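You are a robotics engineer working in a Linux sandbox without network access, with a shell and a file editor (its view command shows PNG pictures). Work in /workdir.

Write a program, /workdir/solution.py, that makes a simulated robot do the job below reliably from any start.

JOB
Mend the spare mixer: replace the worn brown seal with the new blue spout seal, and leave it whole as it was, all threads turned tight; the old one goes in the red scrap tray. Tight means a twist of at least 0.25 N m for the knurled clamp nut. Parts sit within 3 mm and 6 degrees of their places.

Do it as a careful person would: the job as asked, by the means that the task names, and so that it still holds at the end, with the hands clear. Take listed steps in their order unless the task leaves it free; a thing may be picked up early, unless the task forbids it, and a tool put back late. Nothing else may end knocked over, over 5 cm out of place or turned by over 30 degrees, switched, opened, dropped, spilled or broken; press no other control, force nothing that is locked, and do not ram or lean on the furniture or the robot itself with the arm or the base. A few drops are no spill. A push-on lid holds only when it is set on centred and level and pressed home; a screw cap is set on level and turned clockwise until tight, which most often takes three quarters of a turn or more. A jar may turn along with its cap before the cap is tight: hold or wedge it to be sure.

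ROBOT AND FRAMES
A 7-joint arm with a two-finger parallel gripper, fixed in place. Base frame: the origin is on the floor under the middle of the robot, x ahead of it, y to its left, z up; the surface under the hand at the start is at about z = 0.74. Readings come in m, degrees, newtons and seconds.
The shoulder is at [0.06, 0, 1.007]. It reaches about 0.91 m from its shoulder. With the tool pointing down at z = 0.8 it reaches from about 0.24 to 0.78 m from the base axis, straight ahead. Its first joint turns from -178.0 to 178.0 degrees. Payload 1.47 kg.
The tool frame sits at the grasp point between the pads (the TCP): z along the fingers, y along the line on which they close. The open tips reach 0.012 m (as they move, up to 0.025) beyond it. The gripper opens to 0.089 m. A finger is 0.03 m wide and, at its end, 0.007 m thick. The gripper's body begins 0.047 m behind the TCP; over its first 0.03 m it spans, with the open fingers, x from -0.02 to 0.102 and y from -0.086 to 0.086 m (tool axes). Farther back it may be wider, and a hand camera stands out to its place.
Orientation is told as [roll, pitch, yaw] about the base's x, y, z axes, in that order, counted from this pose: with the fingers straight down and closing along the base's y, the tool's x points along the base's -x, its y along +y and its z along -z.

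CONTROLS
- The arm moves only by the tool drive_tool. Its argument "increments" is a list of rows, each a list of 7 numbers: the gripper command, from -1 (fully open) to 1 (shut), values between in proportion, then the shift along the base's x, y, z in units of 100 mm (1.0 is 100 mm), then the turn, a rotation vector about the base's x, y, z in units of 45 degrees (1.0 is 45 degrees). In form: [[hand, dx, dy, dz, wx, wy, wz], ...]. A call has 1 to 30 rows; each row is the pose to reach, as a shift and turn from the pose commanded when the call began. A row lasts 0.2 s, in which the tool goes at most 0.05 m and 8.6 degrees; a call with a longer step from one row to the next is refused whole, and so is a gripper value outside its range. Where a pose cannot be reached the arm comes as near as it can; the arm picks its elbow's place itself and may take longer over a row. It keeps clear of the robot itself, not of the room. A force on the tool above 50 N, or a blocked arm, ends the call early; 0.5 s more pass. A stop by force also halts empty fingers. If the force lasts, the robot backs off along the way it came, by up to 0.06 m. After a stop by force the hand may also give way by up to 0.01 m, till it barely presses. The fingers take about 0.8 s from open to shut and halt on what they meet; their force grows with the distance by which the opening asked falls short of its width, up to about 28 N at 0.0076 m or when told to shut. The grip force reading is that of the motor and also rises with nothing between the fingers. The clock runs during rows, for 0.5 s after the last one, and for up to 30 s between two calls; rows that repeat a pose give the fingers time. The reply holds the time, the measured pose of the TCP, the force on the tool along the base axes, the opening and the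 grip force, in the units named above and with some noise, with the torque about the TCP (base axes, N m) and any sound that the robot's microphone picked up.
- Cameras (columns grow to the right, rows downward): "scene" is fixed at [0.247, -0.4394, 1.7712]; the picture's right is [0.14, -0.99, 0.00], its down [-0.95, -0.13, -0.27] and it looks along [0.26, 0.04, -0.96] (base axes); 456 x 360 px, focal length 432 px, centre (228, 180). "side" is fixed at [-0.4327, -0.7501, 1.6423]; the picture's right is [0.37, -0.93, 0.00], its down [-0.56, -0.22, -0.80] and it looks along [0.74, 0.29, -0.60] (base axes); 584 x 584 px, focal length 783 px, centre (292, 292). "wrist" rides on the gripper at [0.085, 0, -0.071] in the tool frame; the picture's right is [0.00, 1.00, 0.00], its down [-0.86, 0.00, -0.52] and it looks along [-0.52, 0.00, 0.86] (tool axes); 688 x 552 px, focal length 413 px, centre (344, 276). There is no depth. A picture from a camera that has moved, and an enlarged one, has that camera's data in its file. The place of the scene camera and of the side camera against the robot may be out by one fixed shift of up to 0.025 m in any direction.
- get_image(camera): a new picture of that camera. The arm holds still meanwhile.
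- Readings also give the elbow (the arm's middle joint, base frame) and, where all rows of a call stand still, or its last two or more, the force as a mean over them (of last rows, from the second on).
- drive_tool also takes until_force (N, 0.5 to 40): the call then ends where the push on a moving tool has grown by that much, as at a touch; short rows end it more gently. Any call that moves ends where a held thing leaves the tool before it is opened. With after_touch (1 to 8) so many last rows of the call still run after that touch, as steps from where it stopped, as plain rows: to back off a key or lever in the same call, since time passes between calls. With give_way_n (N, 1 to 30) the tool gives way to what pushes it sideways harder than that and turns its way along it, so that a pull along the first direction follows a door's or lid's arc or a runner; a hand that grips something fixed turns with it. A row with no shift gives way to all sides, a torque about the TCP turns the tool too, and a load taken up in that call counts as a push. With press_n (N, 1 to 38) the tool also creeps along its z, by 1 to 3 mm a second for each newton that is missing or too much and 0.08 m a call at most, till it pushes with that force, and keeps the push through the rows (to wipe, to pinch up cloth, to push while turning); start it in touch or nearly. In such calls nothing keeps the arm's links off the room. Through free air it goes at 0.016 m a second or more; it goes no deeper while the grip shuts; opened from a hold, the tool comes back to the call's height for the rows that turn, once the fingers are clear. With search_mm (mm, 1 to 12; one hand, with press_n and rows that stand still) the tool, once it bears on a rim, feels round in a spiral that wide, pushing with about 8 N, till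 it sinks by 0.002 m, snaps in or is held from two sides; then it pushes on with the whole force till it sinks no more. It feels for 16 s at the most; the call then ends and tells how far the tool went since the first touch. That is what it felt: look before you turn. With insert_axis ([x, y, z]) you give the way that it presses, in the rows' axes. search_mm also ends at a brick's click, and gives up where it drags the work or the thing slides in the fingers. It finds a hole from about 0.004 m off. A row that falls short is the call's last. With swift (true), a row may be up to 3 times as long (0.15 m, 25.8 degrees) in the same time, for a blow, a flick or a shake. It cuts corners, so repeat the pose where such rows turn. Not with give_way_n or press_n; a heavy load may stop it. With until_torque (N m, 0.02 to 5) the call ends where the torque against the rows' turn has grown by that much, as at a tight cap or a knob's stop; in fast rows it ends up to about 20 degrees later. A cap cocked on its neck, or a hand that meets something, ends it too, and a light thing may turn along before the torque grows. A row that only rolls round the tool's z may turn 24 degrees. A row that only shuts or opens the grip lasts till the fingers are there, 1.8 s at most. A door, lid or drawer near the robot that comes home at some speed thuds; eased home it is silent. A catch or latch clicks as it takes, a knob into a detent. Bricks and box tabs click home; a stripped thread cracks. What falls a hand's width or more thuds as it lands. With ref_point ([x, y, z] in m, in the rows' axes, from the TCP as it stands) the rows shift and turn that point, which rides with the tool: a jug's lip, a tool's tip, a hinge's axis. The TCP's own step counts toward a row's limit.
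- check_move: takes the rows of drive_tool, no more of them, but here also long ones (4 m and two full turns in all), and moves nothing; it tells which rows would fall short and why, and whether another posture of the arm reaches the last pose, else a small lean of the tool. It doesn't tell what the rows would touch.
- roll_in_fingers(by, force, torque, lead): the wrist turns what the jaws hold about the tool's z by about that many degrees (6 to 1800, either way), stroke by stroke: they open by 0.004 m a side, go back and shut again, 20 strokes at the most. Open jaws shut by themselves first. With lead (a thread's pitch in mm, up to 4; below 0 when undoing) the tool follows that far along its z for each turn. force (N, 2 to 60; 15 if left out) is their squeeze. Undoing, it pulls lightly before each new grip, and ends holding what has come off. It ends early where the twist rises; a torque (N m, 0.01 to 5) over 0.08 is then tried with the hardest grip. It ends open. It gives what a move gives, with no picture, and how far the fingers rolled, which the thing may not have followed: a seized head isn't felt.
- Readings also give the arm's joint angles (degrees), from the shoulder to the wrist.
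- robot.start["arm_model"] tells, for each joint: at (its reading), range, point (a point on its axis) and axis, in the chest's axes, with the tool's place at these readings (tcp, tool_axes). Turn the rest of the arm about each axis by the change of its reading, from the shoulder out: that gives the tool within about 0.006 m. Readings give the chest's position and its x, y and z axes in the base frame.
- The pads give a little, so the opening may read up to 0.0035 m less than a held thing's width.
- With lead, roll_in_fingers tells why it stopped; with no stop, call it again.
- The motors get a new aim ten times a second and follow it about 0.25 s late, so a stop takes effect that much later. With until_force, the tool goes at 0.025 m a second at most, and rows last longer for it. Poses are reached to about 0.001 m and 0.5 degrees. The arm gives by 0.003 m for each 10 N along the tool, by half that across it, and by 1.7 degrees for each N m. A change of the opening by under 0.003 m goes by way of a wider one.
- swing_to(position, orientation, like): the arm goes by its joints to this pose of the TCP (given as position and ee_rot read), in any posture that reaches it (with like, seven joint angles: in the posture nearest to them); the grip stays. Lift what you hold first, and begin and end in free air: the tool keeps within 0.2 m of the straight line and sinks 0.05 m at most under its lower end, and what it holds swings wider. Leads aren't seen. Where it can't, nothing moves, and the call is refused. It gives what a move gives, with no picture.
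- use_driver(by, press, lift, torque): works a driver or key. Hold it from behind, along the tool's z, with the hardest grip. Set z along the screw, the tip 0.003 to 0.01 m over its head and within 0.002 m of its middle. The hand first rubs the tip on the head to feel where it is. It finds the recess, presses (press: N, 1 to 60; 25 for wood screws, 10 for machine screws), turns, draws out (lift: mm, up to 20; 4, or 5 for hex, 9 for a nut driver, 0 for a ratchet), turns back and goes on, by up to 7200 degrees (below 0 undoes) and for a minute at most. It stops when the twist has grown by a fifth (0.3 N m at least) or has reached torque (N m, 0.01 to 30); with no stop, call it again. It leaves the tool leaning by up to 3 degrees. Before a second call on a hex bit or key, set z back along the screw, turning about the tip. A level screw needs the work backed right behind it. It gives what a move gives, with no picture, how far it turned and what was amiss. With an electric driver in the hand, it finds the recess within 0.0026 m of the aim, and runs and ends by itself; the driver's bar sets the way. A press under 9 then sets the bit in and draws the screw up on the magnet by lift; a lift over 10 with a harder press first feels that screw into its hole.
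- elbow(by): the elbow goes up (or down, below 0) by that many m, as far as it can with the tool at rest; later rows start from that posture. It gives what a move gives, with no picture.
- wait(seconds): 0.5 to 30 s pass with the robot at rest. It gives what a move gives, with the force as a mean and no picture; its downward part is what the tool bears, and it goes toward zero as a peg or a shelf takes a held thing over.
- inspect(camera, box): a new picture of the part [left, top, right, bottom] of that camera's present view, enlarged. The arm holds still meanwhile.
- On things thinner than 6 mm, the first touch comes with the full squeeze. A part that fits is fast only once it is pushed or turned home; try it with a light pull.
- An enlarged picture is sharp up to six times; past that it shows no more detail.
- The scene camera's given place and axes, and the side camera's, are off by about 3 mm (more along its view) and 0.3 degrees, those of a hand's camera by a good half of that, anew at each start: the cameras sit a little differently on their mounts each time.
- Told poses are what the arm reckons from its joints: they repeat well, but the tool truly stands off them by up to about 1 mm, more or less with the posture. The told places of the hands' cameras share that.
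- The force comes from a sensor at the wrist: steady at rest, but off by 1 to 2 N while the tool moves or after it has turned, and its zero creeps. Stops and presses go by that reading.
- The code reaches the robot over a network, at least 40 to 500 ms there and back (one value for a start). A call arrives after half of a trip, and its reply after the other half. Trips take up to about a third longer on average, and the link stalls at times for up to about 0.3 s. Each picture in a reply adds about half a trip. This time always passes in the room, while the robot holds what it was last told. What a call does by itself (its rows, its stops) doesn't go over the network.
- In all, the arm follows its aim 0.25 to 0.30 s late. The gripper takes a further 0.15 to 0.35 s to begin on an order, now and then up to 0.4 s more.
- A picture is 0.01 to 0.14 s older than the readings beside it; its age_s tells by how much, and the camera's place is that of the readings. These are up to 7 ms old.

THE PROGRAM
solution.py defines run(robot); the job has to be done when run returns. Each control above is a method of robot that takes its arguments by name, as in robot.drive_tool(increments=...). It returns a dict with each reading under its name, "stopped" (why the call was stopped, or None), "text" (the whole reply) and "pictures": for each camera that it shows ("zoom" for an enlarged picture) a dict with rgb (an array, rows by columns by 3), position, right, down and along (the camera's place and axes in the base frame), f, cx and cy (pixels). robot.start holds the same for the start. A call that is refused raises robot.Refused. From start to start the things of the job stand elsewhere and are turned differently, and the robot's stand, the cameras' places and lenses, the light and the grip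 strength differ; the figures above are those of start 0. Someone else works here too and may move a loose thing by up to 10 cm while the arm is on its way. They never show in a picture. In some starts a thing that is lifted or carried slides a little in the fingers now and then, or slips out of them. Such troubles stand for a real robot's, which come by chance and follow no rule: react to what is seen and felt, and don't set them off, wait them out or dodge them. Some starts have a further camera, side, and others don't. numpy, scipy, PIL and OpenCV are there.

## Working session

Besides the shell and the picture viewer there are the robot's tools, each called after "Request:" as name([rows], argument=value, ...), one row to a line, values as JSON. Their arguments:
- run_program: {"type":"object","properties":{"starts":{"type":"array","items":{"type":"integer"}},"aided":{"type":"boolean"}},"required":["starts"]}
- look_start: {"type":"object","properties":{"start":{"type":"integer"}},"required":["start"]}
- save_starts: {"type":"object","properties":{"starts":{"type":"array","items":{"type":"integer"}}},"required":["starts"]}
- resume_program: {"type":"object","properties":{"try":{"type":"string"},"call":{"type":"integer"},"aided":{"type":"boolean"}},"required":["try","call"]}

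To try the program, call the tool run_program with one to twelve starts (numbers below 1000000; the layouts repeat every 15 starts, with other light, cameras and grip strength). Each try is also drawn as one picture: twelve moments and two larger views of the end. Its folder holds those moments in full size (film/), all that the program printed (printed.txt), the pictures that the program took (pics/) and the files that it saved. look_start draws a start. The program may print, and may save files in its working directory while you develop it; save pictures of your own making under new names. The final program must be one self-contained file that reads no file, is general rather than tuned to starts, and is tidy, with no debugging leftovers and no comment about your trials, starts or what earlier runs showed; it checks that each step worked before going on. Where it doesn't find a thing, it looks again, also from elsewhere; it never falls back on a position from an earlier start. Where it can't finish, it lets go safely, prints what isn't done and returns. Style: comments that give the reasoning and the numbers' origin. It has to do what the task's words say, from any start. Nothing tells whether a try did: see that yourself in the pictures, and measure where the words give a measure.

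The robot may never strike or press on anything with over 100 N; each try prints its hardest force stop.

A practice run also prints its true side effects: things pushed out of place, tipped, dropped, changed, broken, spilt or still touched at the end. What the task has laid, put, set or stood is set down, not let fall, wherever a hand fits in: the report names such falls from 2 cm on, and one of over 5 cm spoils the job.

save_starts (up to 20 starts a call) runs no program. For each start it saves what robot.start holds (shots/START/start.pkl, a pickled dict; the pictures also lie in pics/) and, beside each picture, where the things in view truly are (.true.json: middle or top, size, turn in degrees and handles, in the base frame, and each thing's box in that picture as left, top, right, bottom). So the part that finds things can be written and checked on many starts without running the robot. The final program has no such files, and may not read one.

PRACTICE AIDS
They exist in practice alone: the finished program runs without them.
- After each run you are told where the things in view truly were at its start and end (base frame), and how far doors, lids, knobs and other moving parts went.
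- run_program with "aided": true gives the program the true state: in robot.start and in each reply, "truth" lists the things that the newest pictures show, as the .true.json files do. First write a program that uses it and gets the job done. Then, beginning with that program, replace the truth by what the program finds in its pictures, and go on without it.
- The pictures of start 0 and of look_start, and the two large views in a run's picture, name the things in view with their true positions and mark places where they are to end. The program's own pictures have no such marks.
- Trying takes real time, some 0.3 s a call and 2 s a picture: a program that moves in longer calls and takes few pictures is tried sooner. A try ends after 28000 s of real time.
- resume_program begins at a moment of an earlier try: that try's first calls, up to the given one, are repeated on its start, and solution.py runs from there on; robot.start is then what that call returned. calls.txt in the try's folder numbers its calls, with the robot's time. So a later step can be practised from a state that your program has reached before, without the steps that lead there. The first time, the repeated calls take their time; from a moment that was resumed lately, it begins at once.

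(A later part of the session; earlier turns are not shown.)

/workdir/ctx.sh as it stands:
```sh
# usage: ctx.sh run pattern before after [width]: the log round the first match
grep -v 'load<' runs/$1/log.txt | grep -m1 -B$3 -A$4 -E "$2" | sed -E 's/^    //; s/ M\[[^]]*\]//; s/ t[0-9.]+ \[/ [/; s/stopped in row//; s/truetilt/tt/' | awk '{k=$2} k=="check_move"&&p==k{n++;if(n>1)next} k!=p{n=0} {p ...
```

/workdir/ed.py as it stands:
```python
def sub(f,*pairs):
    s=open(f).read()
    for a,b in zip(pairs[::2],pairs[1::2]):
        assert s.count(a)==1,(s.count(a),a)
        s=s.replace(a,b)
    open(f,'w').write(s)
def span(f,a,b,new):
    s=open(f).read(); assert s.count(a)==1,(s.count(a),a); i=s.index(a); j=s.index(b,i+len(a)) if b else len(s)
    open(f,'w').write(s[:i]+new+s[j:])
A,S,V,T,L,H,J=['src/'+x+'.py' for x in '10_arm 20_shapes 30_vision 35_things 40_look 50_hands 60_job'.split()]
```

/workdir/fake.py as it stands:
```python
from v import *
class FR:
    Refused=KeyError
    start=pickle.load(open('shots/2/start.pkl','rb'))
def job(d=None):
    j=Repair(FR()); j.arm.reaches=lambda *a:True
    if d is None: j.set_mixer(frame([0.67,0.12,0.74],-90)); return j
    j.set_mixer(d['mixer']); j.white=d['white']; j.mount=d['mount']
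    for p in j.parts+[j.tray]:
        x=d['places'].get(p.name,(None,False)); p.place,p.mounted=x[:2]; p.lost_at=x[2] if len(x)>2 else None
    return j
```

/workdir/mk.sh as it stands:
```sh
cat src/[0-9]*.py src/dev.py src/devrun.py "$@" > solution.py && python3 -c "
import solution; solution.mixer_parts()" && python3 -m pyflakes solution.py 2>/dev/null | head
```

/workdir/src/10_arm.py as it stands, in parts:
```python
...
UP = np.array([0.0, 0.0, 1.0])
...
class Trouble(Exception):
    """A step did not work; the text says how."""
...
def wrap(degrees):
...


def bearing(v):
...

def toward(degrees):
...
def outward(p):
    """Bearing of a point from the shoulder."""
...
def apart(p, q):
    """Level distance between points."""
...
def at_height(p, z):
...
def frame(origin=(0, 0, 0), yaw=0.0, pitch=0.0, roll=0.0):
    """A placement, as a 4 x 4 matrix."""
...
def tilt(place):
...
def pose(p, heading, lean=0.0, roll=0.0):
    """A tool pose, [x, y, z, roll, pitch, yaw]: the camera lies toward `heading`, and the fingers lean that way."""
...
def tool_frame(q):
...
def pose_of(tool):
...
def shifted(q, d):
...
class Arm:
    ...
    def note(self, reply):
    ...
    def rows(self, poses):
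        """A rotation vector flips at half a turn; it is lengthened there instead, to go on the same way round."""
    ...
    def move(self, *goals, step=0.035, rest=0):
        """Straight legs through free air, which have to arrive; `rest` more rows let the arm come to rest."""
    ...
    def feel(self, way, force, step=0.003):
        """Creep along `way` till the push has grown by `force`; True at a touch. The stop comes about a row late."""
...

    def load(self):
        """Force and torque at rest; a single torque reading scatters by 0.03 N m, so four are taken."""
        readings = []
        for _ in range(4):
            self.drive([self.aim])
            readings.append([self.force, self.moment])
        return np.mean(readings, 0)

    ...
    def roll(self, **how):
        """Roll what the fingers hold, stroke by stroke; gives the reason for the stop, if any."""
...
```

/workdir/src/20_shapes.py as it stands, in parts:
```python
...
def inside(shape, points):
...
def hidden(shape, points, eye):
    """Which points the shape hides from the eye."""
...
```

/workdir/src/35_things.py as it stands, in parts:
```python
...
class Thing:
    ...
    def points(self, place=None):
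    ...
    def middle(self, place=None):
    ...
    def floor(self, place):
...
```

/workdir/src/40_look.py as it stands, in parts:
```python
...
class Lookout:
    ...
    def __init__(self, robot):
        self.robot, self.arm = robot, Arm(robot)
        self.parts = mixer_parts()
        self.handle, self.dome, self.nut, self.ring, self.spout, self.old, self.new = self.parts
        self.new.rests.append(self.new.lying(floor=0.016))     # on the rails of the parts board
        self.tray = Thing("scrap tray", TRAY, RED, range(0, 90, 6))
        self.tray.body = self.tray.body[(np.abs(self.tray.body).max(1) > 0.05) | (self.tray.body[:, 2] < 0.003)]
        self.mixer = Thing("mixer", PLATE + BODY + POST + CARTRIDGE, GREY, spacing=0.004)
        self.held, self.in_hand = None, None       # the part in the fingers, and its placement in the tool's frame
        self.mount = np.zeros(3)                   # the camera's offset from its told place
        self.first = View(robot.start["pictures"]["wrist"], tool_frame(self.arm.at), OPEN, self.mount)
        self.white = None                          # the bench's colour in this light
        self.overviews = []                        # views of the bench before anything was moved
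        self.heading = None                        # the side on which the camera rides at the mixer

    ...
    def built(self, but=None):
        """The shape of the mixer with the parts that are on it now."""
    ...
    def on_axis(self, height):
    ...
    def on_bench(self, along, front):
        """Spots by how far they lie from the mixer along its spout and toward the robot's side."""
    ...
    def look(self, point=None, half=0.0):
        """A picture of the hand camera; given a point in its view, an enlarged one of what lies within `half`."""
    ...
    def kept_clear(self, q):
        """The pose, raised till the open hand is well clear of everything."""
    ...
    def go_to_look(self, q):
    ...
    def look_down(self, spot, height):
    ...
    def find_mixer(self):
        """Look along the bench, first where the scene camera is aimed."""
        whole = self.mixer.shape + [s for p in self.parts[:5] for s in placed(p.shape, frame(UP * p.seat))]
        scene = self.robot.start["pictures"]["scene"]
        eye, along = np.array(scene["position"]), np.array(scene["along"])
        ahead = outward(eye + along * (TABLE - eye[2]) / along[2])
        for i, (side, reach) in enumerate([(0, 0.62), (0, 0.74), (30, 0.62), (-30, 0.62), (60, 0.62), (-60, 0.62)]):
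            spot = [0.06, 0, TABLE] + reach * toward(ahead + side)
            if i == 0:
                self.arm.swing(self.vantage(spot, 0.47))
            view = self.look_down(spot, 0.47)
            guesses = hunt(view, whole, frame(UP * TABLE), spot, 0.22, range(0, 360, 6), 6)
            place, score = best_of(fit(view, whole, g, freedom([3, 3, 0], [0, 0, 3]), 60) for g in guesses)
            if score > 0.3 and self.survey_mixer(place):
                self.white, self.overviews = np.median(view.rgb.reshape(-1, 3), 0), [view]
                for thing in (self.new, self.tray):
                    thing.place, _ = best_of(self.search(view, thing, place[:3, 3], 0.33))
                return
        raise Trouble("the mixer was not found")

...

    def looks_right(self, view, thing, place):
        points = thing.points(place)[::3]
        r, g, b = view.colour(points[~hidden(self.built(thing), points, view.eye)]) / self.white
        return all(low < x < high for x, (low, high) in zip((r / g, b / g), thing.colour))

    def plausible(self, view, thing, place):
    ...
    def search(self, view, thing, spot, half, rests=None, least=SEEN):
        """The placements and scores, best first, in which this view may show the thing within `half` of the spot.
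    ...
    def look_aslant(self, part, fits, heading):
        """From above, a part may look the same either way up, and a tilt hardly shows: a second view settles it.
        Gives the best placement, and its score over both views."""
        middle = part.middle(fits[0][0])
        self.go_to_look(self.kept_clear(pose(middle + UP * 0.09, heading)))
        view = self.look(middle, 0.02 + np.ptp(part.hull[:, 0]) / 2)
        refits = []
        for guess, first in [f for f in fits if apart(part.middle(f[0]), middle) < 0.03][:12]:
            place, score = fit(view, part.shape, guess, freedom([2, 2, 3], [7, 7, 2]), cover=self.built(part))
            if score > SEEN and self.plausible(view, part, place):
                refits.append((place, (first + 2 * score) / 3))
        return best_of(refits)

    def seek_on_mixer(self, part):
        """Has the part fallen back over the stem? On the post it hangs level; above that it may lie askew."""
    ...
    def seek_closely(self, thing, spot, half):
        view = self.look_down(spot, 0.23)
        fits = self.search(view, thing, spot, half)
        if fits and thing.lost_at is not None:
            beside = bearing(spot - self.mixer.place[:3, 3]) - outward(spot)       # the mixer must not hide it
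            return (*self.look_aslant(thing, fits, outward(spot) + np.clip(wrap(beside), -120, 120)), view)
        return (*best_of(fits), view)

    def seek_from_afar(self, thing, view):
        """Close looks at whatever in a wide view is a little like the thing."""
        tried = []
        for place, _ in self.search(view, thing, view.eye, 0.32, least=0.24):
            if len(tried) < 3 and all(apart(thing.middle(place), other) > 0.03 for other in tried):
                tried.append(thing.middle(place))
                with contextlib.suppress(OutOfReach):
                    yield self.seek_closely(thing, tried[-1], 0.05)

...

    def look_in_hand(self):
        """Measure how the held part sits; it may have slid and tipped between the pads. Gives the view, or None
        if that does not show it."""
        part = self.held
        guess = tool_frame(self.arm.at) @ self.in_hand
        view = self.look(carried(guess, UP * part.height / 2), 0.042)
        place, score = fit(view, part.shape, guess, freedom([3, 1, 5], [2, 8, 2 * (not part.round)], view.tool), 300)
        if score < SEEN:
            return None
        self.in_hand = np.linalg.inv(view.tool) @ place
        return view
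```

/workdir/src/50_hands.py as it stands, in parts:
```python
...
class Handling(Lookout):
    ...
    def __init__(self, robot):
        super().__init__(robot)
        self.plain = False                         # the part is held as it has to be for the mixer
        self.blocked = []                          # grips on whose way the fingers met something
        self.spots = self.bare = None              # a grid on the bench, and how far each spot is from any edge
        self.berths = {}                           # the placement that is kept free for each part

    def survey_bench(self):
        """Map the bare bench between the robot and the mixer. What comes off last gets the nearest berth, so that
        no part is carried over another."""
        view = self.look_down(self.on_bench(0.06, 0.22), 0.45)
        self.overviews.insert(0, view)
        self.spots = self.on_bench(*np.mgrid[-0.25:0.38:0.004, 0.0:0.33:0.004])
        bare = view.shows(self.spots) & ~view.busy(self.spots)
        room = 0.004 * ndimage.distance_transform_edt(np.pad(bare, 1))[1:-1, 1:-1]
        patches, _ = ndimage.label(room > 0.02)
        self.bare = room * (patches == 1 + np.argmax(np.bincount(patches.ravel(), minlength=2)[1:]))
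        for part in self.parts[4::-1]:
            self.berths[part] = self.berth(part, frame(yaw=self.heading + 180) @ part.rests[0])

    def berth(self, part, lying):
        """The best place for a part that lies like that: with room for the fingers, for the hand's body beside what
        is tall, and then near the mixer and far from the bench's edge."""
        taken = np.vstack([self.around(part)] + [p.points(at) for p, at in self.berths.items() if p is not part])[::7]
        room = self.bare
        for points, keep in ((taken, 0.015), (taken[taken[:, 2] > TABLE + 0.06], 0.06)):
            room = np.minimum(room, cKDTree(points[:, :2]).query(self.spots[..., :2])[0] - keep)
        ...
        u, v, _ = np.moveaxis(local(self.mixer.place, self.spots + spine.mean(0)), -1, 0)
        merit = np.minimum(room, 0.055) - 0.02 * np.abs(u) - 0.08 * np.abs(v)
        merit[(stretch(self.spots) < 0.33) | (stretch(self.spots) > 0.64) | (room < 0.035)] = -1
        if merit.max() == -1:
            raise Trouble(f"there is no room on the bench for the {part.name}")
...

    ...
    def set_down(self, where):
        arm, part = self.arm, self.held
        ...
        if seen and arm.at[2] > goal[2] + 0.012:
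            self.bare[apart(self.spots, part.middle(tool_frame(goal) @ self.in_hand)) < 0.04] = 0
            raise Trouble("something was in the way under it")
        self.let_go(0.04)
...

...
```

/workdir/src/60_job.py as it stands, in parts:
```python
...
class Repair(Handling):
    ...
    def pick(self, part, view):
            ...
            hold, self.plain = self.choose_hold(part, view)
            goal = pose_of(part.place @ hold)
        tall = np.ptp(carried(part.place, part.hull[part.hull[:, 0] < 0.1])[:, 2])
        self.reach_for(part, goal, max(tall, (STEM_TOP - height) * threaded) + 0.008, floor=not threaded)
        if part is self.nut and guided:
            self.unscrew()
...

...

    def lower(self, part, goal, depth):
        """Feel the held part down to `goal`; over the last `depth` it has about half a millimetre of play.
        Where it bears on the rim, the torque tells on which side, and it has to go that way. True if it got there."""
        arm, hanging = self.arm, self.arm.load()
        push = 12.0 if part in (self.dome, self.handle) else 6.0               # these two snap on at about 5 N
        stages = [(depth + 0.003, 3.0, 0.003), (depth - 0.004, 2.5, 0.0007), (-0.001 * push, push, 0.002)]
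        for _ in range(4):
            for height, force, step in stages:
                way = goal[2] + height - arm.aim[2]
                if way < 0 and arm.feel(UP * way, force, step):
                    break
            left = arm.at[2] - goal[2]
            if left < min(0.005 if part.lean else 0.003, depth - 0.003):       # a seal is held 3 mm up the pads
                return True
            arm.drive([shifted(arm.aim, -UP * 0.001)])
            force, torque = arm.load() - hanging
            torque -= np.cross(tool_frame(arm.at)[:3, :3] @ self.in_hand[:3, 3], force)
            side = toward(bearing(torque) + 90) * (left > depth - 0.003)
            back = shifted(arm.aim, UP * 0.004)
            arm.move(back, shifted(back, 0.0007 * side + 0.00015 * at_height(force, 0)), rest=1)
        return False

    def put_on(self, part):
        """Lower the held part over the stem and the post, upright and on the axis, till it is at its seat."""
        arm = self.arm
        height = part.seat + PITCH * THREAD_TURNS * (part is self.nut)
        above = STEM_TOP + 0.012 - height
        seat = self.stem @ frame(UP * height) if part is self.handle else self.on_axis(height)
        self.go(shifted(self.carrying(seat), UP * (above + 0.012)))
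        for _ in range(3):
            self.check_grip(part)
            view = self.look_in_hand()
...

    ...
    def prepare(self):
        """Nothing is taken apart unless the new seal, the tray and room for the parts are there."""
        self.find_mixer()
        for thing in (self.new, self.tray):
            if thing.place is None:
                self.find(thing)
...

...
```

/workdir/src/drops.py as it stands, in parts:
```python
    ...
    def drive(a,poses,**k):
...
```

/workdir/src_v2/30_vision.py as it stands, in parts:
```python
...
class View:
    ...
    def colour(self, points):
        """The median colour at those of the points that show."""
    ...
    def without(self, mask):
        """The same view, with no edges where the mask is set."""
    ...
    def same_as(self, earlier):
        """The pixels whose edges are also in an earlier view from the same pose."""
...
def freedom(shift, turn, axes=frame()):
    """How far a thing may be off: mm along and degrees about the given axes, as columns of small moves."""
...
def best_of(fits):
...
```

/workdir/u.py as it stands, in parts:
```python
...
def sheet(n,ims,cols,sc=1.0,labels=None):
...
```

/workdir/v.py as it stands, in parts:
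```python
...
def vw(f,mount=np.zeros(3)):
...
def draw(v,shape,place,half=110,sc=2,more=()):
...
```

```bash
cd /workdir && python3 - <<'E'
from ed import *
# --- berth
sub(H,"""        self.berths = {}                           # the placement that is kept free for each part
""","""        self.berths = {}                           # the placement that is kept free for each part
        self.shunned = []                          # spots that turned out to have too little room
""",
"(taken[taken[:, 2] > TABLE + 0.06], 0.06)","(taken[taken[:, 2] > TABLE + 0.06], 0.08)",
"""        merit = np.minimum(room, 0.055) - 0.02 * np.abs(u) - 0.08 * np.abs(v)
""","""        merit = np.minimum(room, 0.055) - 0.02 * np.abs(u) - 0.08 * np.abs(v)
        merit -= 0.02 * sum(apart(self.spots, spot) < 0.05 for spot in self.shunned)
""",
"""            self.bare[apart(self.spots, part.middle(tool_frame(goal) @ self.in_hand)) < 0.04] = 0
""","""            self.shunned.append((tool_frame(goal) @ self.in_hand)[:3, 3])
""")
sub(J,"""            goal = pose_of(part.place @ hold)
        tall""","""            goal = pose_of(part.place @ hold)
            if not self.plain and tilt(part.place) < 15:
                self.shunned.append(part.place[:3, 3])
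        tall""")
# --- overviews
sub(L,"""        self.overviews = []                        # views of the bench before anything was moved
""","""        self.near, self.far = [], []               # overviews of the bench before anything was moved
""",
"self.white, self.overviews = np.median","self.white, self.near = np.median",
"""        self.go_to_look(self.kept_clear(pose(middle + UP * 0.09, heading)))""",
"""        self.go_to_look(self.kept_clear(pose(middle + UP * 0.14 + 0.04 * toward(heading), heading)))""",
"""        view = self.look_down(spot, 0.23)""","""        view = self.look_down(spot, 0.26)""",
"""            beside = bearing(spot - self.mixer.place[:3, 3]) - outward(spot)       # the mixer must not hide it
            return (*self.look_aslant(thing, fits, outward(spot) + np.clip(wrap(beside), -120, 120)), view)""",
"""            side = np.sign(wrap(outward(spot) - outward(self.mixer.place[:3, 3])))  # the mixer must not hide it
            return (*self.look_aslant(thing, fits, outward(spot) + 120 * side), view)""")
span(L,"    def seek_from_afar(","    def look_in_hand(",'''    def seek_from_afar(self, thing, overviews):
        """Repeat these overviews, and look closely at whatever is a little like the thing. A grey part, which has no
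        colour to tell it by, stands out as what is new in them."""
        for earlier in overviews:
            self.go_to_look(pose_of(earlier.tool))
            view, tried = self.look(), []
            view = view.without(view.same_as(earlier) & (thing.colour is GREY))
            for place, _ in self.search(view, thing, view.eye, 0.32, least=0.24):
                if len(tried) < 3 and all(apart(thing.middle(place), other) > 0.03 for other in tried):
                    tried.append(thing.middle(place))
                    with contextlib.suppress(OutOfReach):
                        yield self.seek_closely(thing, tried[-1], 0.05)

    def seek_nearby(self, thing):
        if thing.lost_at is None and thing.place is not None:
            yield self.seek_closely(thing, thing.middle(), 0.02)
        if thing.lost_at is not None and apart(thing.lost_at, self.mixer.place[:3, 3]) < 0.15:
            yield self.seek_on_mixer(thing)
        yield from self.seek_from_afar(thing, self.near)

    def find(self, thing):
        """Set the thing's place, and give a close view of it. A doubtful sighting counts if none is better."""
        for sightings in (self.seek_nearby(thing), self.seek_from_afar(thing, self.far)):
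            found = []
            for place, score, view in sightings:
                found += [(place, score, view)] * (place is not None)
                if score > (0.5 if thing.lost_at is None else 0.58):
                    break
            if found:
                place, _, view = best_of(found)
                thing.place = frame(UP * max(TABLE - thing.floor(place), 0)) @ place
                return view
        raise Trouble(f"the {thing.name} was not found")

''')
sub(L,"""    def looks_right(self""",'''    def look_around(self):
        """Overviews of the bench's far corners, where a part might roll."""
        for along, front in [(-0.3, 0.2), (-0.2, -0.06), (0.2, -0.06), (0.35, 0.2)]:
            with contextlib.suppress(OutOfReach):
                self.far.append(self.look_down(self.on_bench(along, front), 0.44))

    def looks_right(self''')
sub(H,"self.overviews.insert(0, view)","self.near.insert(0, view)")
sub(J,"""        self.find_mixer()
        for thing""","""        self.find_mixer()
        self.look_around()
        for thing""")
# --- lower
sub(A,"""    def load(self):""",'''    def wriggle(self):
        """Bearing on a rim, let the robot feel round for the way in."""
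        self.note(self.robot.drive_tool(increments=self.rows([self.aim] * 3), press_n=8, search_mm=4))
        self.aim = self.at.copy()

    def load(self):''')
span(J,"    def lower(self","    def put_on(",'''    def lower(self, part, goal, depth):
        """Feel the held part down to `goal`; over the last `depth` it has about half a millimetre of play.
        Where a ring bears on the post's rim, the torque tells on which side, and it has to go that way. The two
        caps bear all round, so these feel for their way. True if it got there."""
        arm, hanging = self.arm, self.arm.load()
        cap = part in (self.dome, self.handle)
        push = 12.0 if cap else 6.0                # a cap snaps on at about 5 N
        stages = [(depth + 0.003, 3.0, 0.003), (depth - 0.004, 2.5, 0.0007), (-0.001 * push, push, 0.002)]
        near = goal[2] + min(0.005 if part.lean else 0.003, depth - 0.003)     # a seal is held 3 mm up the pads
        for _ in range(5):
            for height, force, step in stages:
                way = goal[2] + height - arm.aim[2]
                if way < 0 and arm.feel(UP * way, force, step):
                    break
            if arm.at[2] < near:
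                return True
            if cap:
                arm.wriggle()
                if arm.at[2] < near:
                    continue
            else:
                arm.drive([shifted(arm.aim, -UP * 0.001)])
            foot, wanted = ((tool_frame(q) @ self.in_hand)[:3, 3] for q in (arm.aim, goal))
            force, torque = arm.load() - hanging
            on_rim = not cap and arm.at[2] > goal[2] + depth - 0.003
            side = toward(bearing(torque - np.cross(foot - arm.aim[:3], force)) + 90) * on_rim
            back = shifted(goal, foot - wanted + UP * 0.004)
            arm.move(back, shifted(back, 0.0007 * side + 0.00015 * at_height(force, 0)), rest=1)
        return False

''')
E
sh mk.sh src/drops.py; grep -A22 -m1 "===== handle put_on" runs/023_start5/log.txt | tail -12 | cut -c1-200;  grep -A42 -m1 "===== handle put_on" runs/023_start5/log.txt | grep -E "feel<lower|LOWER" | cut -c1-200
```

```text
298 go<put_on t777.8 [0.5575,-0.4589,0.9586] [0.1,0.1,-134.9] F[0.06,-0.14,-0.66] M[0.01,0.02,0.01] g0.04/23.3 E=1.16 
299 inspect lookinhand-handle
    LOOK_IN_HAND handle d [0.5 -0.5 -1.8] tip [0.0 -0.3] tilt 0.4 yaw -44.7 ERR [0.2 1.4 0.3] truetilt 1 yaw -45.0 sc 0.66
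300 put_on t779.8 [0.5579,-0.4596,0.9442] [-0.2,0.1,-134.9] F[-0.1,0.1,-1.2] M[-0.01,-0.03,0.0] g0.04/23.4 E=1.16 
301 load<lower<put_on t780.8 [0.558,-0.4596,0.9445] [-0.2,0.1,-134.9] F[0.12,-0.01,-0.62] M[0.02,0.01,0.01] g0.04/23.8 E=1.16 
302 load<lower<put_on t781.9 [0.558,-0.4596,0.9444] [-0.2,0.1,-134.9] F[0.04,-0.09,-0.64] M[0.0,0.01,0.0] g0.04/22.7 E=1.16 
303 load<lower<put_on t782.9 [0.558,-0.4596,0.9445] [-0.2,0.1,-134.9] F[0.05,-0.15,-0.67] M[0.03,0.01,0.0] g0.04/23.7 E=1.16 
304 load<lower<put_on t784.0 [0.558,-0.4596,0.9445] [-0.2,0.1,-134.9] F[0.02,-0.06,-0.81] M[0.01,0.03,0.01] g0.04/23.8 E=1.16 
305 feel<lower<put_on t785.6 [0.5584,-0.4604,0.9359] [-0.2,0.1,-134.9] F[-0.3,0.3,-1.4] M[-0.02,-0.07,0.0] g0.04/23.6 E=1.16 
306 feel<lower<put_on t788.5 [0.5588,-0.4591,0.9317] [-0.2,0.1,-134.9] F[0.5,0.6,0.4] M[0.09,0.02,0.01] g0.04/23.5 E=1.16 ['stopped in row 10: touch']
307 lower<put_on t789.6 [0.5589,-0.4593,0.9316] [-0.1,0.3,-134.8] F[1.1,2.1,1.7] M[0.08,-0.04,0.0] g0.04/23.7 E=1.16 
308 load<lower<put_on t790.7 [0.5589,-0.4594,0.9316] [-0.1,0.3,-134.8] F[1.3,1.86,1.64] M[0.12,-0.03,0.01] g0.04/23.5 E=1.16 
305 feel<lower<put_on t785.6 [0.5584,-0.4604,0.9359] [-0.2,0.1,-134.9] F[-0.3,0.3,-1.4] M[-0.02,-0.07,0.0] g0.04/23.6 E=1.16 
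306 feel<lower<put_on t788.5 [0.5588,-0.4591,0.9317] [-0.2,0.1,-134.9] F[0.5,0.6,0.4] M[0.09,0.02,0.01] g0.04/23.5 E=1.16 ['stopped in row 10: touch']
313 feel<lower<put_on t797.7 [0.5585,-0.4588,0.9293] [-0.2,0.1,-134.9] F[0.1,0.3,-1.0] M[-0.05,0.0,0.0] g0.04/23.6 E=1.16 
314 feel<lower<put_on t801.0 [0.5592,-0.4589,0.9198] [0.0,0.1,-134.9] F[-0.1,0.1,0.5] M[-0.03,-0.04,0.0] g0.04/23.3 E=1.16 ['heard: snap','stopped in row 12: touch']
    LOWER handle True sc 0.00
```

Request:
run_program(starts=[0,3,6,8,10,13,16,17,19,14], aided=true)

```text
start 0: the program ran to its end; ended at 2701 s after 914 calls; force stops 0; side effects: mixer dome on the floor; picture: runs/030_start0/film.png
truly, at the start (base frame, m): blue spout seal middle [0.691, -0.237, 0.759], turned -161.0 degrees; swivel spout middle [0.474, -0.474, 0.847], turned -45.0 degrees; slide ring middle [0.523, -0.425, 0.86], turned -45.0 degrees; knurled clamp nut middle [0.523, -0.424, 0.874], turned -45.0 degrees; dome cover middle [0.523, -0.424, 0.88], turned -45.0 degrees; mixer handle middle [0.5, -0.448, 0.911], turned -45.0 degrees; worn brown seal middle [0.523, -0.424, 0.813], turned -45.0 degrees; mixer scrap top [0.403, -0.679, 0.744], turned -135.0 degrees
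truly, at the end (base frame, m): blue spout seal middle [0.523, -0.424, 0.813], turned -109.0 degrees; swivel spout middle [0.473, -0.474, 0.847], turned -45.0 degrees; slide ring middle [0.523, -0.424, 0.86], turned 13.0 degrees; mixer cartridge middle [0.523, -0.425, 0.876], turned -47.0 degrees; knurled clamp nut middle [0.523, -0.424, 0.874], turned 125.0 degrees; dome cover middle [0.594, 0.148, 0.012], turned -168.0 degrees; mixer handle middle [0.302, -0.391, 0.757], turned -45.0 degrees; worn brown seal middle [0.405, -0.684, 0.747], turned -68.0 degrees; mixer scrap top [0.403, -0.68, 0.744], turned -135.0 degrees; filter housing middle [0.219, -0.735, 0.805], turned -135.0 degrees; red scrap tray middle [0.403, -0.68, 0.751], turned -135.0 degrees
dome cover: the dome cover was not found
Could not fit the dome cover: it failed time after time.

start 3: the program ran to its end; ended at 1598 s after 566 calls; force stops 0; side effects: none; picture: runs/030_start3/film.png
truly, at the start (base frame, m): blue spout seal middle [0.345, 0.595, 0.759], turned -11.0 degrees; swivel spout middle [0.509, 0.438, 0.847], turned 45.0 degrees; slide ring middle [0.46, 0.488, 0.86], turned 45.0 degrees; knurled clamp nut middle [0.46, 0.488, 0.874], turned 45.0 degrees; dome cover middle [0.46, 0.488, 0.88], turned 45.0 degrees; mixer handle middle [0.483, 0.465, 0.911], turned 45.0 degrees; worn brown seal middle [0.46, 0.488, 0.813], turned 45.0 degrees; mixer scrap top [0.714, 0.368, 0.744], turned -45.0 degrees
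truly, at the end (base frame, m): blue spout seal middle [0.459, 0.488, 0.813], turned -48.0 degrees; swivel spout middle [0.509, 0.438, 0.847], turned 45.0 degrees; slide ring middle [0.459, 0.488, 0.86], turned 45.0 degrees; mixer cartridge middle [0.46, 0.488, 0.876], turned 40.0 degrees; knurled clamp nut middle [0.46, 0.488, 0.874], turned 174.0 degrees; dome cover middle [0.46, 0.488, 0.88], turned 7.0 degrees; mixer handle middle [0.482, 0.464, 0.911], turned 44.0 degrees; worn brown seal middle [0.719, 0.37, 0.747], turned 19.0 degrees; mixer scrap top [0.714, 0.368, 0.744], turned -45.0 degrees; mixer parts board middle [0.315, 0.685, 0.762], turned -11.0 degrees; mixer leaflet middle [0.7, 0.71, 0.873], turned -42.0 degrees; red scrap tray middle [0.714, 0.368, 0.751], turned -45.0 degrees
dome cover: the fingers met something on the way down
blue seal: a pose was out of reach
The mixer is whole again with the blue seal; the brown one is in the tray.

start 6: the program ran to its end; ended at 1110 s after 364 calls; force stops 0; side effects: filter housing0 tipped; filter housing0 was pushed out of place; picture: runs/030_start6/film.png
truly, at the start (base frame, m): blue spout seal middle [0.604, 0.617, 0.759], turned -88.0 degrees; swivel spout middle [0.57, 0.35, 0.847], turned 0.0 degrees; slide ring middle [0.57, 0.42, 0.86], turned 0.0 degrees; knurled clamp nut middle [0.57, 0.42, 0.874], turned 0.0 degrees; dome cover middle [0.57, 0.42, 0.88], turned 0.0 degrees; mixer handle middle [0.57, 0.387, 0.911], turned 0.0 degrees; worn brown seal middle [0.57, 0.42, 0.813], turned 0.0 degrees; mixer scrap top [0.609, 0.275, 0.744], turned -140.0 degrees
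truly, at the end (base frame, m): blue spout seal middle [0.604, 0.617, 0.759], turned -88.0 degrees; swivel spout middle [0.57, 0.35, 0.847], turned 0.0 degrees; slide ring middle [0.57, 0.42, 0.86], turned 0.0 degrees; mixer cartridge middle [0.57, 0.42, 0.876], turned 0.0 degrees; knurled clamp nut middle [0.57, 0.42, 0.874], turned 0.0 degrees; dome cover middle [0.377, 0.643, 0.752], turned -34.0 degrees; mixer handle middle [0.326, 0.292, 0.757], turned 0.0 degrees; worn brown seal middle [0.57, 0.42, 0.813], turned 0.0 degrees; mixer scrap top [0.609, 0.275, 0.744], turned -140.0 degrees; filter housing middle [0.466, 0.511, 0.768], turned 142.0 degrees
dome cover: the fingers met something on the way down
dome cover: something was in the way under it
dome cover: the arm did not arrive
Could not take off the dome cover: it failed time after time.

start 8: the program ran to its end; ended at 3808 s after 1679 calls; force stops 0; side effects: none; picture: runs/030_start8/film.png
truly, at the start (base frame, m): blue spout seal middle [0.703, -0.092, 0.759], turned -109.0 degrees; swivel spout middle [0.58, -0.297, 0.847], turned -45.0 degrees; slide ring middle [0.629, -0.248, 0.86], turned -45.0 degrees; knurled clamp nut middle [0.629, -0.248, 0.874], turned -45.0 degrees; dome cover middle [0.629, -0.248, 0.88], turned -45.0 degrees; mixer handle middle [0.606, -0.271, 0.911], turned -45.0 degrees; worn brown seal middle [0.629, -0.248, 0.813], turned -45.0 degrees; mixer scrap top [0.509, -0.502, 0.744], turned -135.0 degrees
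truly, at the end (base frame, m): blue spout seal middle [0.622, 0.005, 0.743], turned -87.0 degrees; swivel spout middle [0.429, -0.376, 0.764], turned -45.0 degrees; slide ring middle [0.594, -0.085, 0.742], turned -131.0 degrees; mixer cartridge middle [0.63, -0.247, 0.876], turned -46.0 degrees; knurled clamp nut middle [0.471, -0.201, 0.751], turned -34.0 degrees; dome cover middle [0.496, -0.104, 0.752], turned -121.0 degrees; mixer handle middle [0.359, -0.218, 0.757], turned -45.0 degrees; worn brown seal middle [0.63, -0.248, 0.813], turned -42.0 degrees; mixer scrap top [0.509, -0.502, 0.744], turned -135.0 degrees; mixer parts board middle [0.796, -0.074, 0.762], turned -109.0 degrees
brown seal: the brown seal was not found
Could not scrap the brown seal: it failed time after time.
blue seal: it does not go down to its seat
Could not fit the blue seal: it failed time after time.

start 10: the program ran to its end; ended at 1341 s after 529 calls; force stops 0; side effects: none; picture: runs/030_start10/film.png
truly, at the start (base frame, m): blue spout seal middle [0.578, 0.425, 0.759], turned -114.0 degrees; swivel spout middle [0.62, 0.1, 0.847], turned 0.0 degrees; slide ring middle [0.62, 0.17, 0.86], turned 0.0 degrees; dome cover middle [0.62, 0.17, 0.88], turned 0.0 degrees; mixer handle middle [0.62, 0.137, 0.911], turned 0.0 degrees; worn brown seal middle [0.62, 0.17, 0.813], turned 0.0 degrees; mixer scrap top [0.696, 0.026, 0.744], turned -81.0 degrees
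truly, at the end (base frame, m): blue spout seal middle [0.62, 0.17, 0.813], turned -142.0 degrees; swivel spout middle [0.619, 0.1, 0.847], turned -1.0 degrees; slide ring middle [0.62, 0.17, 0.86], turned -1.0 degrees; mixer cartridge middle [0.62, 0.17, 0.876], turned 8.0 degrees; knurled clamp nut middle [0.62, 0.17, 0.874], turned -167.0 degrees; dome cover middle [0.62, 0.17, 0.88], turned 0.0 degrees; mixer handle middle [0.622, 0.137, 0.911], turned 4.0 degrees; worn brown seal middle [0.723, 0.033, 0.747], turned -33.0 degrees; mixer scrap top [0.732, 0.031, 0.744], turned -102.0 degrees; red scrap tray middle [0.732, 0.031, 0.751], turned -102.0 degrees; mixer parts board middle [0.672, 0.436, 0.762], turned -114.0 degrees; mixer leaflet middle [0.978, 0.263, 0.873], turned -85.0 degrees
clamp nut: it slipped out of the fingers
The mixer is whole again with the blue seal; the brown one is in the tray.

start 13: the program ran to its end; ended at 1521 s after 447 calls; force stops 0; side effects: mixer nut on the floor; picture: runs/030_start13/film.png
truly, at the start (base frame, m): blue spout seal middle [0.591, 0.275, 0.759], turned -97.0 degrees; swivel spout middle [0.67, 0.0, 0.847], turned 0.0 degrees; slide ring middle [0.67, 0.07, 0.86], turned 0.0 degrees; dome cover middle [0.67, 0.07, 0.88], turned 0.0 degrees; mixer handle middle [0.67, 0.037, 0.911], turned 0.0 degrees; worn brown seal middle [0.67, 0.07, 0.813], turned 0.0 degrees; mixer scrap top [0.765, -0.195, 0.744], turned -90.0 degrees
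truly, at the end (base frame, m): blue spout seal middle [0.591, 0.275, 0.759], turned -97.0 degrees; swivel spout middle [0.67, 0.0, 0.846], turned 0.0 degrees; slide ring middle [0.671, 0.07, 0.86], turned 2.0 degrees; mixer cartridge middle [0.67, 0.07, 0.876], turned 0.0 degrees; dome cover middle [0.495, 0.085, 0.752], turned -157.0 degrees; mixer handle middle [0.487, -0.126, 0.757], turned 0.0 degrees; worn brown seal middle [0.67, 0.07, 0.813], turned 0.0 degrees; mixer scrap top [0.765, -0.195, 0.744], turned -90.0 degrees; filter housing middle [0.675, -0.365, 0.805], turned -90.0 degrees; orange ceramic cartridge middle [0.675, -0.46, 0.788], turned -90.0 degrees
clamp nut: the clamp nut was not found
Could not take off the clamp nut: it failed time after time.

start 16: the program ran to its end; ended at 833 s after 318 calls; force stops 0; side effects: none; picture: runs/030_start16/film.png
truly, at the start (base frame, m): blue spout seal middle [0.154, 0.779, 0.759], turned -16.0 degrees; swivel spout middle [0.297, 0.58, 0.847], turned 45.0 degrees; slide ring middle [0.248, 0.629, 0.86], turned 45.0 degrees; knurled clamp nut middle [0.247, 0.629, 0.874], turned 45.0 degrees; dome cover middle [0.247, 0.629, 0.88], turned 45.0 degrees; mixer handle middle [0.271, 0.606, 0.911], turned 45.0 degrees; worn brown seal middle [0.248, 0.629, 0.813], turned 45.0 degrees; mixer scrap top [0.502, 0.509, 0.744], turned -45.0 degrees
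truly, at the end (base frame, m): blue spout seal middle [0.154, 0.779, 0.759], turned -16.0 degrees; swivel spout middle [0.297, 0.58, 0.846], turned 45.0 degrees; slide ring middle [0.342, 0.439, 0.743], turned -71.0 degrees; mixer cartridge middle [0.248, 0.629, 0.876], turned 45.0 degrees; knurled clamp nut middle [0.26, 0.414, 0.751], turned 145.0 degrees; dome cover middle [0.028, 0.639, 0.752], turned 52.0 degrees; mixer handle middle [0.089, 0.444, 0.757], turned 45.0 degrees; worn brown seal middle [0.247, 0.629, 0.813], turned 45.0 degrees; mixer scrap top [0.502, 0.509, 0.744], turned -45.0 degrees; filter housing middle [0.559, 0.325, 0.805], turned -45.0 degrees; red scrap tray middle [0.502, 0.509, 0.751], turned -45.0 degrees; filter housing middle [0.622, 0.389, 0.805], turned -45.0 degrees; filter housing middle [0.686, 0.453, 0.805], turned -45.0 degrees; white sediment cartridge middle [0.689, 0.322, 0.788], turned -45.0 degrees
slide ring: it is not in the fingers
Could not take off the slide ring: it failed time after time.

start 17: the program ran to its end; ended at 1540 s after 535 calls; force stops 0; side effects: mixer old seal was dropped, not set down; picture: runs/030_start17/film.png
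truly, at the start (base frame, m): blue spout seal middle [0.636, 0.338, 0.759], turned -121.0 degrees; swivel spout middle [0.67, 0.05, 0.847], turned 0.0 degrees; slide ring middle [0.67, 0.12, 0.86], turned 0.0 degrees; knurled clamp nut middle [0.67, 0.12, 0.874], turned 0.0 degrees; dome cover middle [0.67, 0.12, 0.88], turned 0.0 degrees; mixer handle middle [0.67, 0.087, 0.911], turned 0.0 degrees; worn brown seal middle [0.67, 0.12, 0.813], turned 0.0 degrees; mixer scrap top [0.765, -0.145, 0.744], turned -90.0 degrees
truly, at the end (base frame, m): blue spout seal middle [0.67, 0.12, 0.813], turned -78.0 degrees; swivel spout middle [0.669, 0.05, 0.847], turned -1.0 degrees; slide ring middle [0.67, 0.121, 0.86], turned -1.0 degrees; mixer cartridge middle [0.67, 0.12, 0.876], turned 0.0 degrees; knurled clamp nut middle [0.67, 0.12, 0.874], turned 132.0 degrees; dome cover middle [0.67, 0.12, 0.88], turned 1.0 degrees; mixer handle middle [0.67, 0.087, 0.911], turned 0.0 degrees; worn brown seal middle [0.783, -0.159, 0.747], turned 53.0 degrees; mixer scrap top [0.765, -0.145, 0.744], turned -90.0 degrees; mixer parts board middle [0.731, 0.337, 0.762], turned -121.0 degrees; red scrap tray middle [0.765, -0.145, 0.751], turned -90.0 degrees; mixer leaflet middle [1.063, 0.042, 0.873], turned -90.0 degrees
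blue seal: the fingers met something on the way down
dome cover: the fingers met something on the way down
The mixer is whole again with the blue seal; the brown one is in the tray.

start 19: the program ran to its end; ended at 3065 s after 1414 calls; force stops 0; side effects: none; picture: runs/030_start19/film.png
truly, at the start (base frame, m): blue spout seal middle [0.176, 0.66, 0.759], turned -12.0 degrees; swivel spout middle [0.368, 0.509, 0.847], turned 45.0 degrees; slide ring middle [0.319, 0.558, 0.86], turned 45.0 degrees; dome cover middle [0.318, 0.559, 0.88], turned 45.0 degrees; mixer handle middle [0.342, 0.535, 0.911], turned 45.0 degrees; worn brown seal middle [0.318, 0.559, 0.813], turned 45.0 degrees; mixer scrap top [0.573, 0.438, 0.744], turned -45.0 degrees; filter housing middle [0.629, 0.255, 0.805], turned -45.0 degrees; filter housing middle [0.693, 0.318, 0.805], turned -45.0 degrees; red scrap tray middle [0.573, 0.438, 0.751], turned -45.0 degrees
truly, at the end (base frame, m): blue spout seal middle [0.318, 0.558, 0.819], turned 10.0 degrees; swivel spout middle [0.45, 0.354, 0.764], turned 45.0 degrees; slide ring middle [0.159, 0.553, 0.742], turned 45.0 degrees; mixer cartridge middle [0.318, 0.559, 0.876], turned 45.0 degrees; knurled clamp nut middle [0.268, 0.404, 0.751], turned 121.0 degrees; dome cover middle [0.189, 0.462, 0.752], turned 40.0 degrees; mixer handle middle [0.073, 0.503, 0.757], turned 45.0 degrees; worn brown seal middle [0.319, 0.559, 0.813], turned 55.0 degrees; mixer scrap top [0.573, 0.438, 0.744], turned -45.0 degrees; mixer parts board middle [0.146, 0.75, 0.762], turned -12.0 degrees; mixer leaflet middle [0.623, 0.73, 0.873], turned -30.0 degrees; red scrap tray middle [0.573, 0.438, 0.751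], turned -45.0 degrees
brown seal: the brown seal was not found
Could not scrap the brown seal: it failed time after time.
blue seal: it does not go down to its seat
blue seal: a pose was out of reach
blue seal: the blue seal does not sit right
Could not fit the blue seal: it failed time after time.

start 14: the program ran to its end; ended at 3461 s after 836 calls; force stops 0; side effects: none; picture: runs/030_start14/film.png
truly, at the start (base frame, m): blue spout seal middle [0.252, 0.506, 0.759], turned -39.0 degrees; swivel spout middle [0.509, 0.438, 0.847], turned 45.0 degrees; slide ring middle [0.46, 0.488, 0.86], turned 45.0 degrees; knurled clamp nut middle [0.46, 0.488, 0.874], turned 45.0 degrees; dome cover middle [0.46, 0.488, 0.88], turned 45.0 degrees; mixer handle middle [0.483, 0.465, 0.911], turned 45.0 degrees; worn brown seal middle [0.46, 0.488, 0.813], turned 45.0 degrees; mixer scrap top [0.714, 0.368, 0.744], turned -45.0 degrees; mixer parts board middle [0.266, 0.6, 0.762], turned -39.0 degrees
truly, at the end (base frame, m): blue spout seal middle [0.252, 0.506, 0.759], turned -39.0 degrees; swivel spout middle [0.61, 0.293, 0.759], turned 96.0 degrees; slide ring middle [0.407, 0.337, 0.742], turned 38.0 degrees; mixer cartridge middle [0.46, 0.488, 0.876], turned 45.0 degrees; knurled clamp nut middle [0.32, 0.412, 0.751], turned 178.0 degrees; dome cover middle [0.446, 0.246, 0.752], turned 45.0 degrees; mixer handle middle [0.55, 0.159, 0.757], turned 45.0 degrees; worn brown seal middle [0.459, 0.488, 0.813], turned 45.0 degrees; mixer scrap top [0.714, 0.368, 0.744], turned -45.0 degrees; filter housing middle [0.771, 0.184, 0.805], turned -45.0 degrees; red scrap tray middle [0.714, 0.368, 0.751], turned -45.0 degrees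; filter housing middle [0.834, 0.247, 0.805], turned -45.0 degrees; orange ceramic cartridge middle [0.838, 0.117, 0.788], turned -45.0 degrees; filter housing middle [0.898, 0.311, 0.805], turned -45.0 degrees; white sediment cartridge middle [0.902, 0.18, 0.788], turned -45.0 degrees
dome cover: it found no way there; nothing moved
clamp nut: it is not in the fingers
Could not take off the spout: it failed time after time.
```

```bash
cd /workdir; sh ctx.sh 030_start8 'DROP brown' 1 32 170; sh ctx.sh 030_start19 'DROP brown' 0 24 170 | grep -E "^[A-Z]|image|inspect"
```

```text
312 lift<pick [0.6243,-0.2456,0.8616] [0.1,44.9,156.5] F[0.1,0.0,-0.1] g0.0496/20.6 J[24,-1,130,-1,-18,1] 
DROP brown seal [0.    0.    0.095] [0 0]
313 lift<pick [0.6244,-0.2456,0.8616] [0.2,44.9,156.5] F[0.02,0.03,-0.14] g0.0696/0.0 J[24,-1,130,-1,-18,1] 
314 lift<pick [0.6244,-0.2456,0.8616] [0.2,44.9,156.5] F[0.06,0.05,-0.12] g0.0404/0.1 J[24,-1,130,-1,-18,1] 
PRINT brown seal: dropped on purpose
315 recover [0.6244,-0.2456,0.8616] [0.2,44.9,156.5] F[0.05,0.03,-0.1] g0.0404/0.0 J[24,-1,130,-1,-18,1] 
316 grip<recover [0.6244,-0.2457,0.8616] [0.2,44.9,156.5] F[0.09,0.01,-0.06] g0.0656/0.1 J[24,-1,130,-1,-18,1] 
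317 recover [0.6242,-0.2459,0.8914] [0.1,44.9,156.5] F[-0.1,0.0,0.0] g0.0656/0.1 J[19,-1,130,-1,-14,1] 
318 recover [0.6239,-0.245,0.9798] [0.1,44.9,156.4] F[0.1,-0.2,-0.4] g0.0656/0.1 J[8,-1,128,-1,0,1] 
319 go<go_to_look<look_down [0.4826,-0.4755,0.895] [0.2,31.2,131.7] F[0.19,-0.65,0.02] g0.0884/0.1 J[21,-4,116,4,12,-3] 
320 get_image find-scrap
SEARCH scrap tray at [0.5097, -0.5028, 0.7408] tilt 0.0 yaw 134.9 ERR [0.7 -0.8 0.8] tt 0 yaw -135.0 all 0:0.81 sc 0.81
SEARCH brown seal None true ([0.629, -0.248, 0.813], 0) all  sc 0.00
321 go<go_to_look<over_mixer [0.629,-0.2473,0.9809] [-0.2,-0.1,44.9] F[0.57,-0.2,0.87] g0.0884/0.1 J[31,-16,74,8,76,107] 
322 get_image seekonmixer-brown
SEARCH brown seal at [0.6288, -0.2476, 0.8132] tilt 5.1 yaw 89.9 ERR [-0.3 0.1 3.2] tt 0 yaw -45.0 all 5:0.59 sc 0.71
323 go<go_to_look<look_aslant [0.657,-0.22,0.9562] [0.2,0.1,-135.4] F[0.33,-0.66,0.68] g0.0884/0.1 J[35,15,71,-9,75,-60] 
324 go<go_to_look<look_aslant [0.657,-0.2199,0.9563] [0.2,0.1,-135.4] F[0.26,-0.67,0.7] g0.0884/0.0 J[35,15,71,-9,75,-60] 
325 inspect lookaslant-brown
LOOK_ASLANT brown seal None true ([0.629, -0.248, 0.813], 0) best 0.00 sc 0.60
326 go<go_to_look<seek_from_afar [0.398,-0.1231,1.0849] [-0.2,31.0,159.8] F[0.32,-0.26,0.33] g0.0884/0.2 J[-49,9,148,12,50,-9] 
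327 get_image find-brown
SEARCH brown seal None true ([0.629, -0.248, 0.813], 0) all  sc 0.76
328 go<go_to_look<seek_from_afar [0.5876,-0.2506,1.105] [-0.5,30.8,154.3] F[0.34,-0.48,0.11] g0.0884/0.1 J[-2,12,109,1,42,-1] 
329 get_image find-brown
SEARCH brown seal None true ([0.629, -0.248, 0.813], 0) all  sc 0.79
330 go<go_to_look<seek_from_afar [0.6653,0.0994,1.0752] [0.3,30.6,-170.6] F[0.06,-0.02,0.2] g0.0884/0.1 J[5,27,106,-4,39,3] 
331 get_image find-brown
SEARCH brown seal None true ([0.629, -0.248, 0.813], 0) all  sc 0.71
332 go<go_to_look<seek_from_afar [0.7276,-0.1333,1.0706] [-0.2,39.8,168.6] F[0.17,-0.66,0.3] g0.0884/0.1 J[14,20,100,-10,27,6] 
333 get_image find-brown
SEARCH brown seal None true ([0.629, -0.248, 0.813], 0) all  sc 0.79
334 go<go_to_look<seek_from_afar [0.5029,-0.4076,1.0752] [-0.4,30.7,137.3] F[-0.11,-0.66,0.25] g0.0884/0.1 J[2,4,109,0,38,0] 
335 get_image find-brown
DROP brown seal [0.    0.    0.125] [0 0]
PRINT brown seal: dropped on purpose
180 get_image find-scrap
SEARCH scrap tray at [0.5724, 0.438, 0.7406] tilt 0.0 yaw 135.0 ERR [-0.6 -0.0 0.6] tt 0 yaw -45.0 all 0:0.81 sc 0.81
SEARCH brown seal None true ([0.318, 0.559, 0.813], 0) all  sc 0.55
182 get_image seekonmixer-brown
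SEARCH brown seal at [0.3178, 0.5578, 0.8131] tilt 5.0 yaw 90.1 ERR [0.1 -1.3 3.0] tt 0 yaw 55.0 all 5:0.57 5:0.47 sc 0.73
185 inspect lookaslant-brown
LOOK_ASLANT brown seal None true ([0.318, 0.559, 0.813], 0) best 0.00 sc 0.58
187 get_image find-brown
SEARCH brown seal None true ([0.318, 0.559, 0.813], 0) all  sc 0.73
189 get_image find-brown
SEARCH brown seal None true ([0.318, 0.559, 0.813], 0) all  sc 0.78
```

```bash
cd /workdir && cat > t_x.py <<'E'
from fake import *
ims=[]
for f in ['runs/030_start8/p325_lookaslant-brown.pkl','runs/030_start19/p185_lookaslant-brown.pkl']:
    v=vw(f); j=job(v.d); p=j.old
    g=j.on_axis(0.073)@frame(pitch=5)
    pl,s=fit(v,p.shape,g,freedom([2,2,3],[7,7,2]),cover=j.built(p))
    pts=p.points(pl)[::3]; h=hidden(j.built(p),pts,v.eye)
    print(s,pl[:3,3],tilt(pl),inside(j.built(p),p.points(pl)).mean(),v.colour(pts[~h])/j.white, j.looks_right(v,p,pl),j.plausible(v,p,pl))
    ims.append(draw(v,p.shape,pl,250,0.8))
    v=vw(f.replace('325','322').replace('185','182').replace('lookaslant','seekonmixer')); ims.append(draw(v,p.shape,j.on_axis(0.07),100,2))
sheet('a.png',ims,4)
E
python3 t_x.py
```

```text
0.5853810311845484 [ 0.62823306 -0.24782144  0.80817559] 0.548705767466795 0.42105263157894735 [0.3335587  0.2664795  0.20711483] True False
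0.5777725057987599 [0.3182824  0.55749996 0.80798748] 0.7730518124125416 0.4276315789473684 [0.30037007 0.24628906 0.19324449] True False
```

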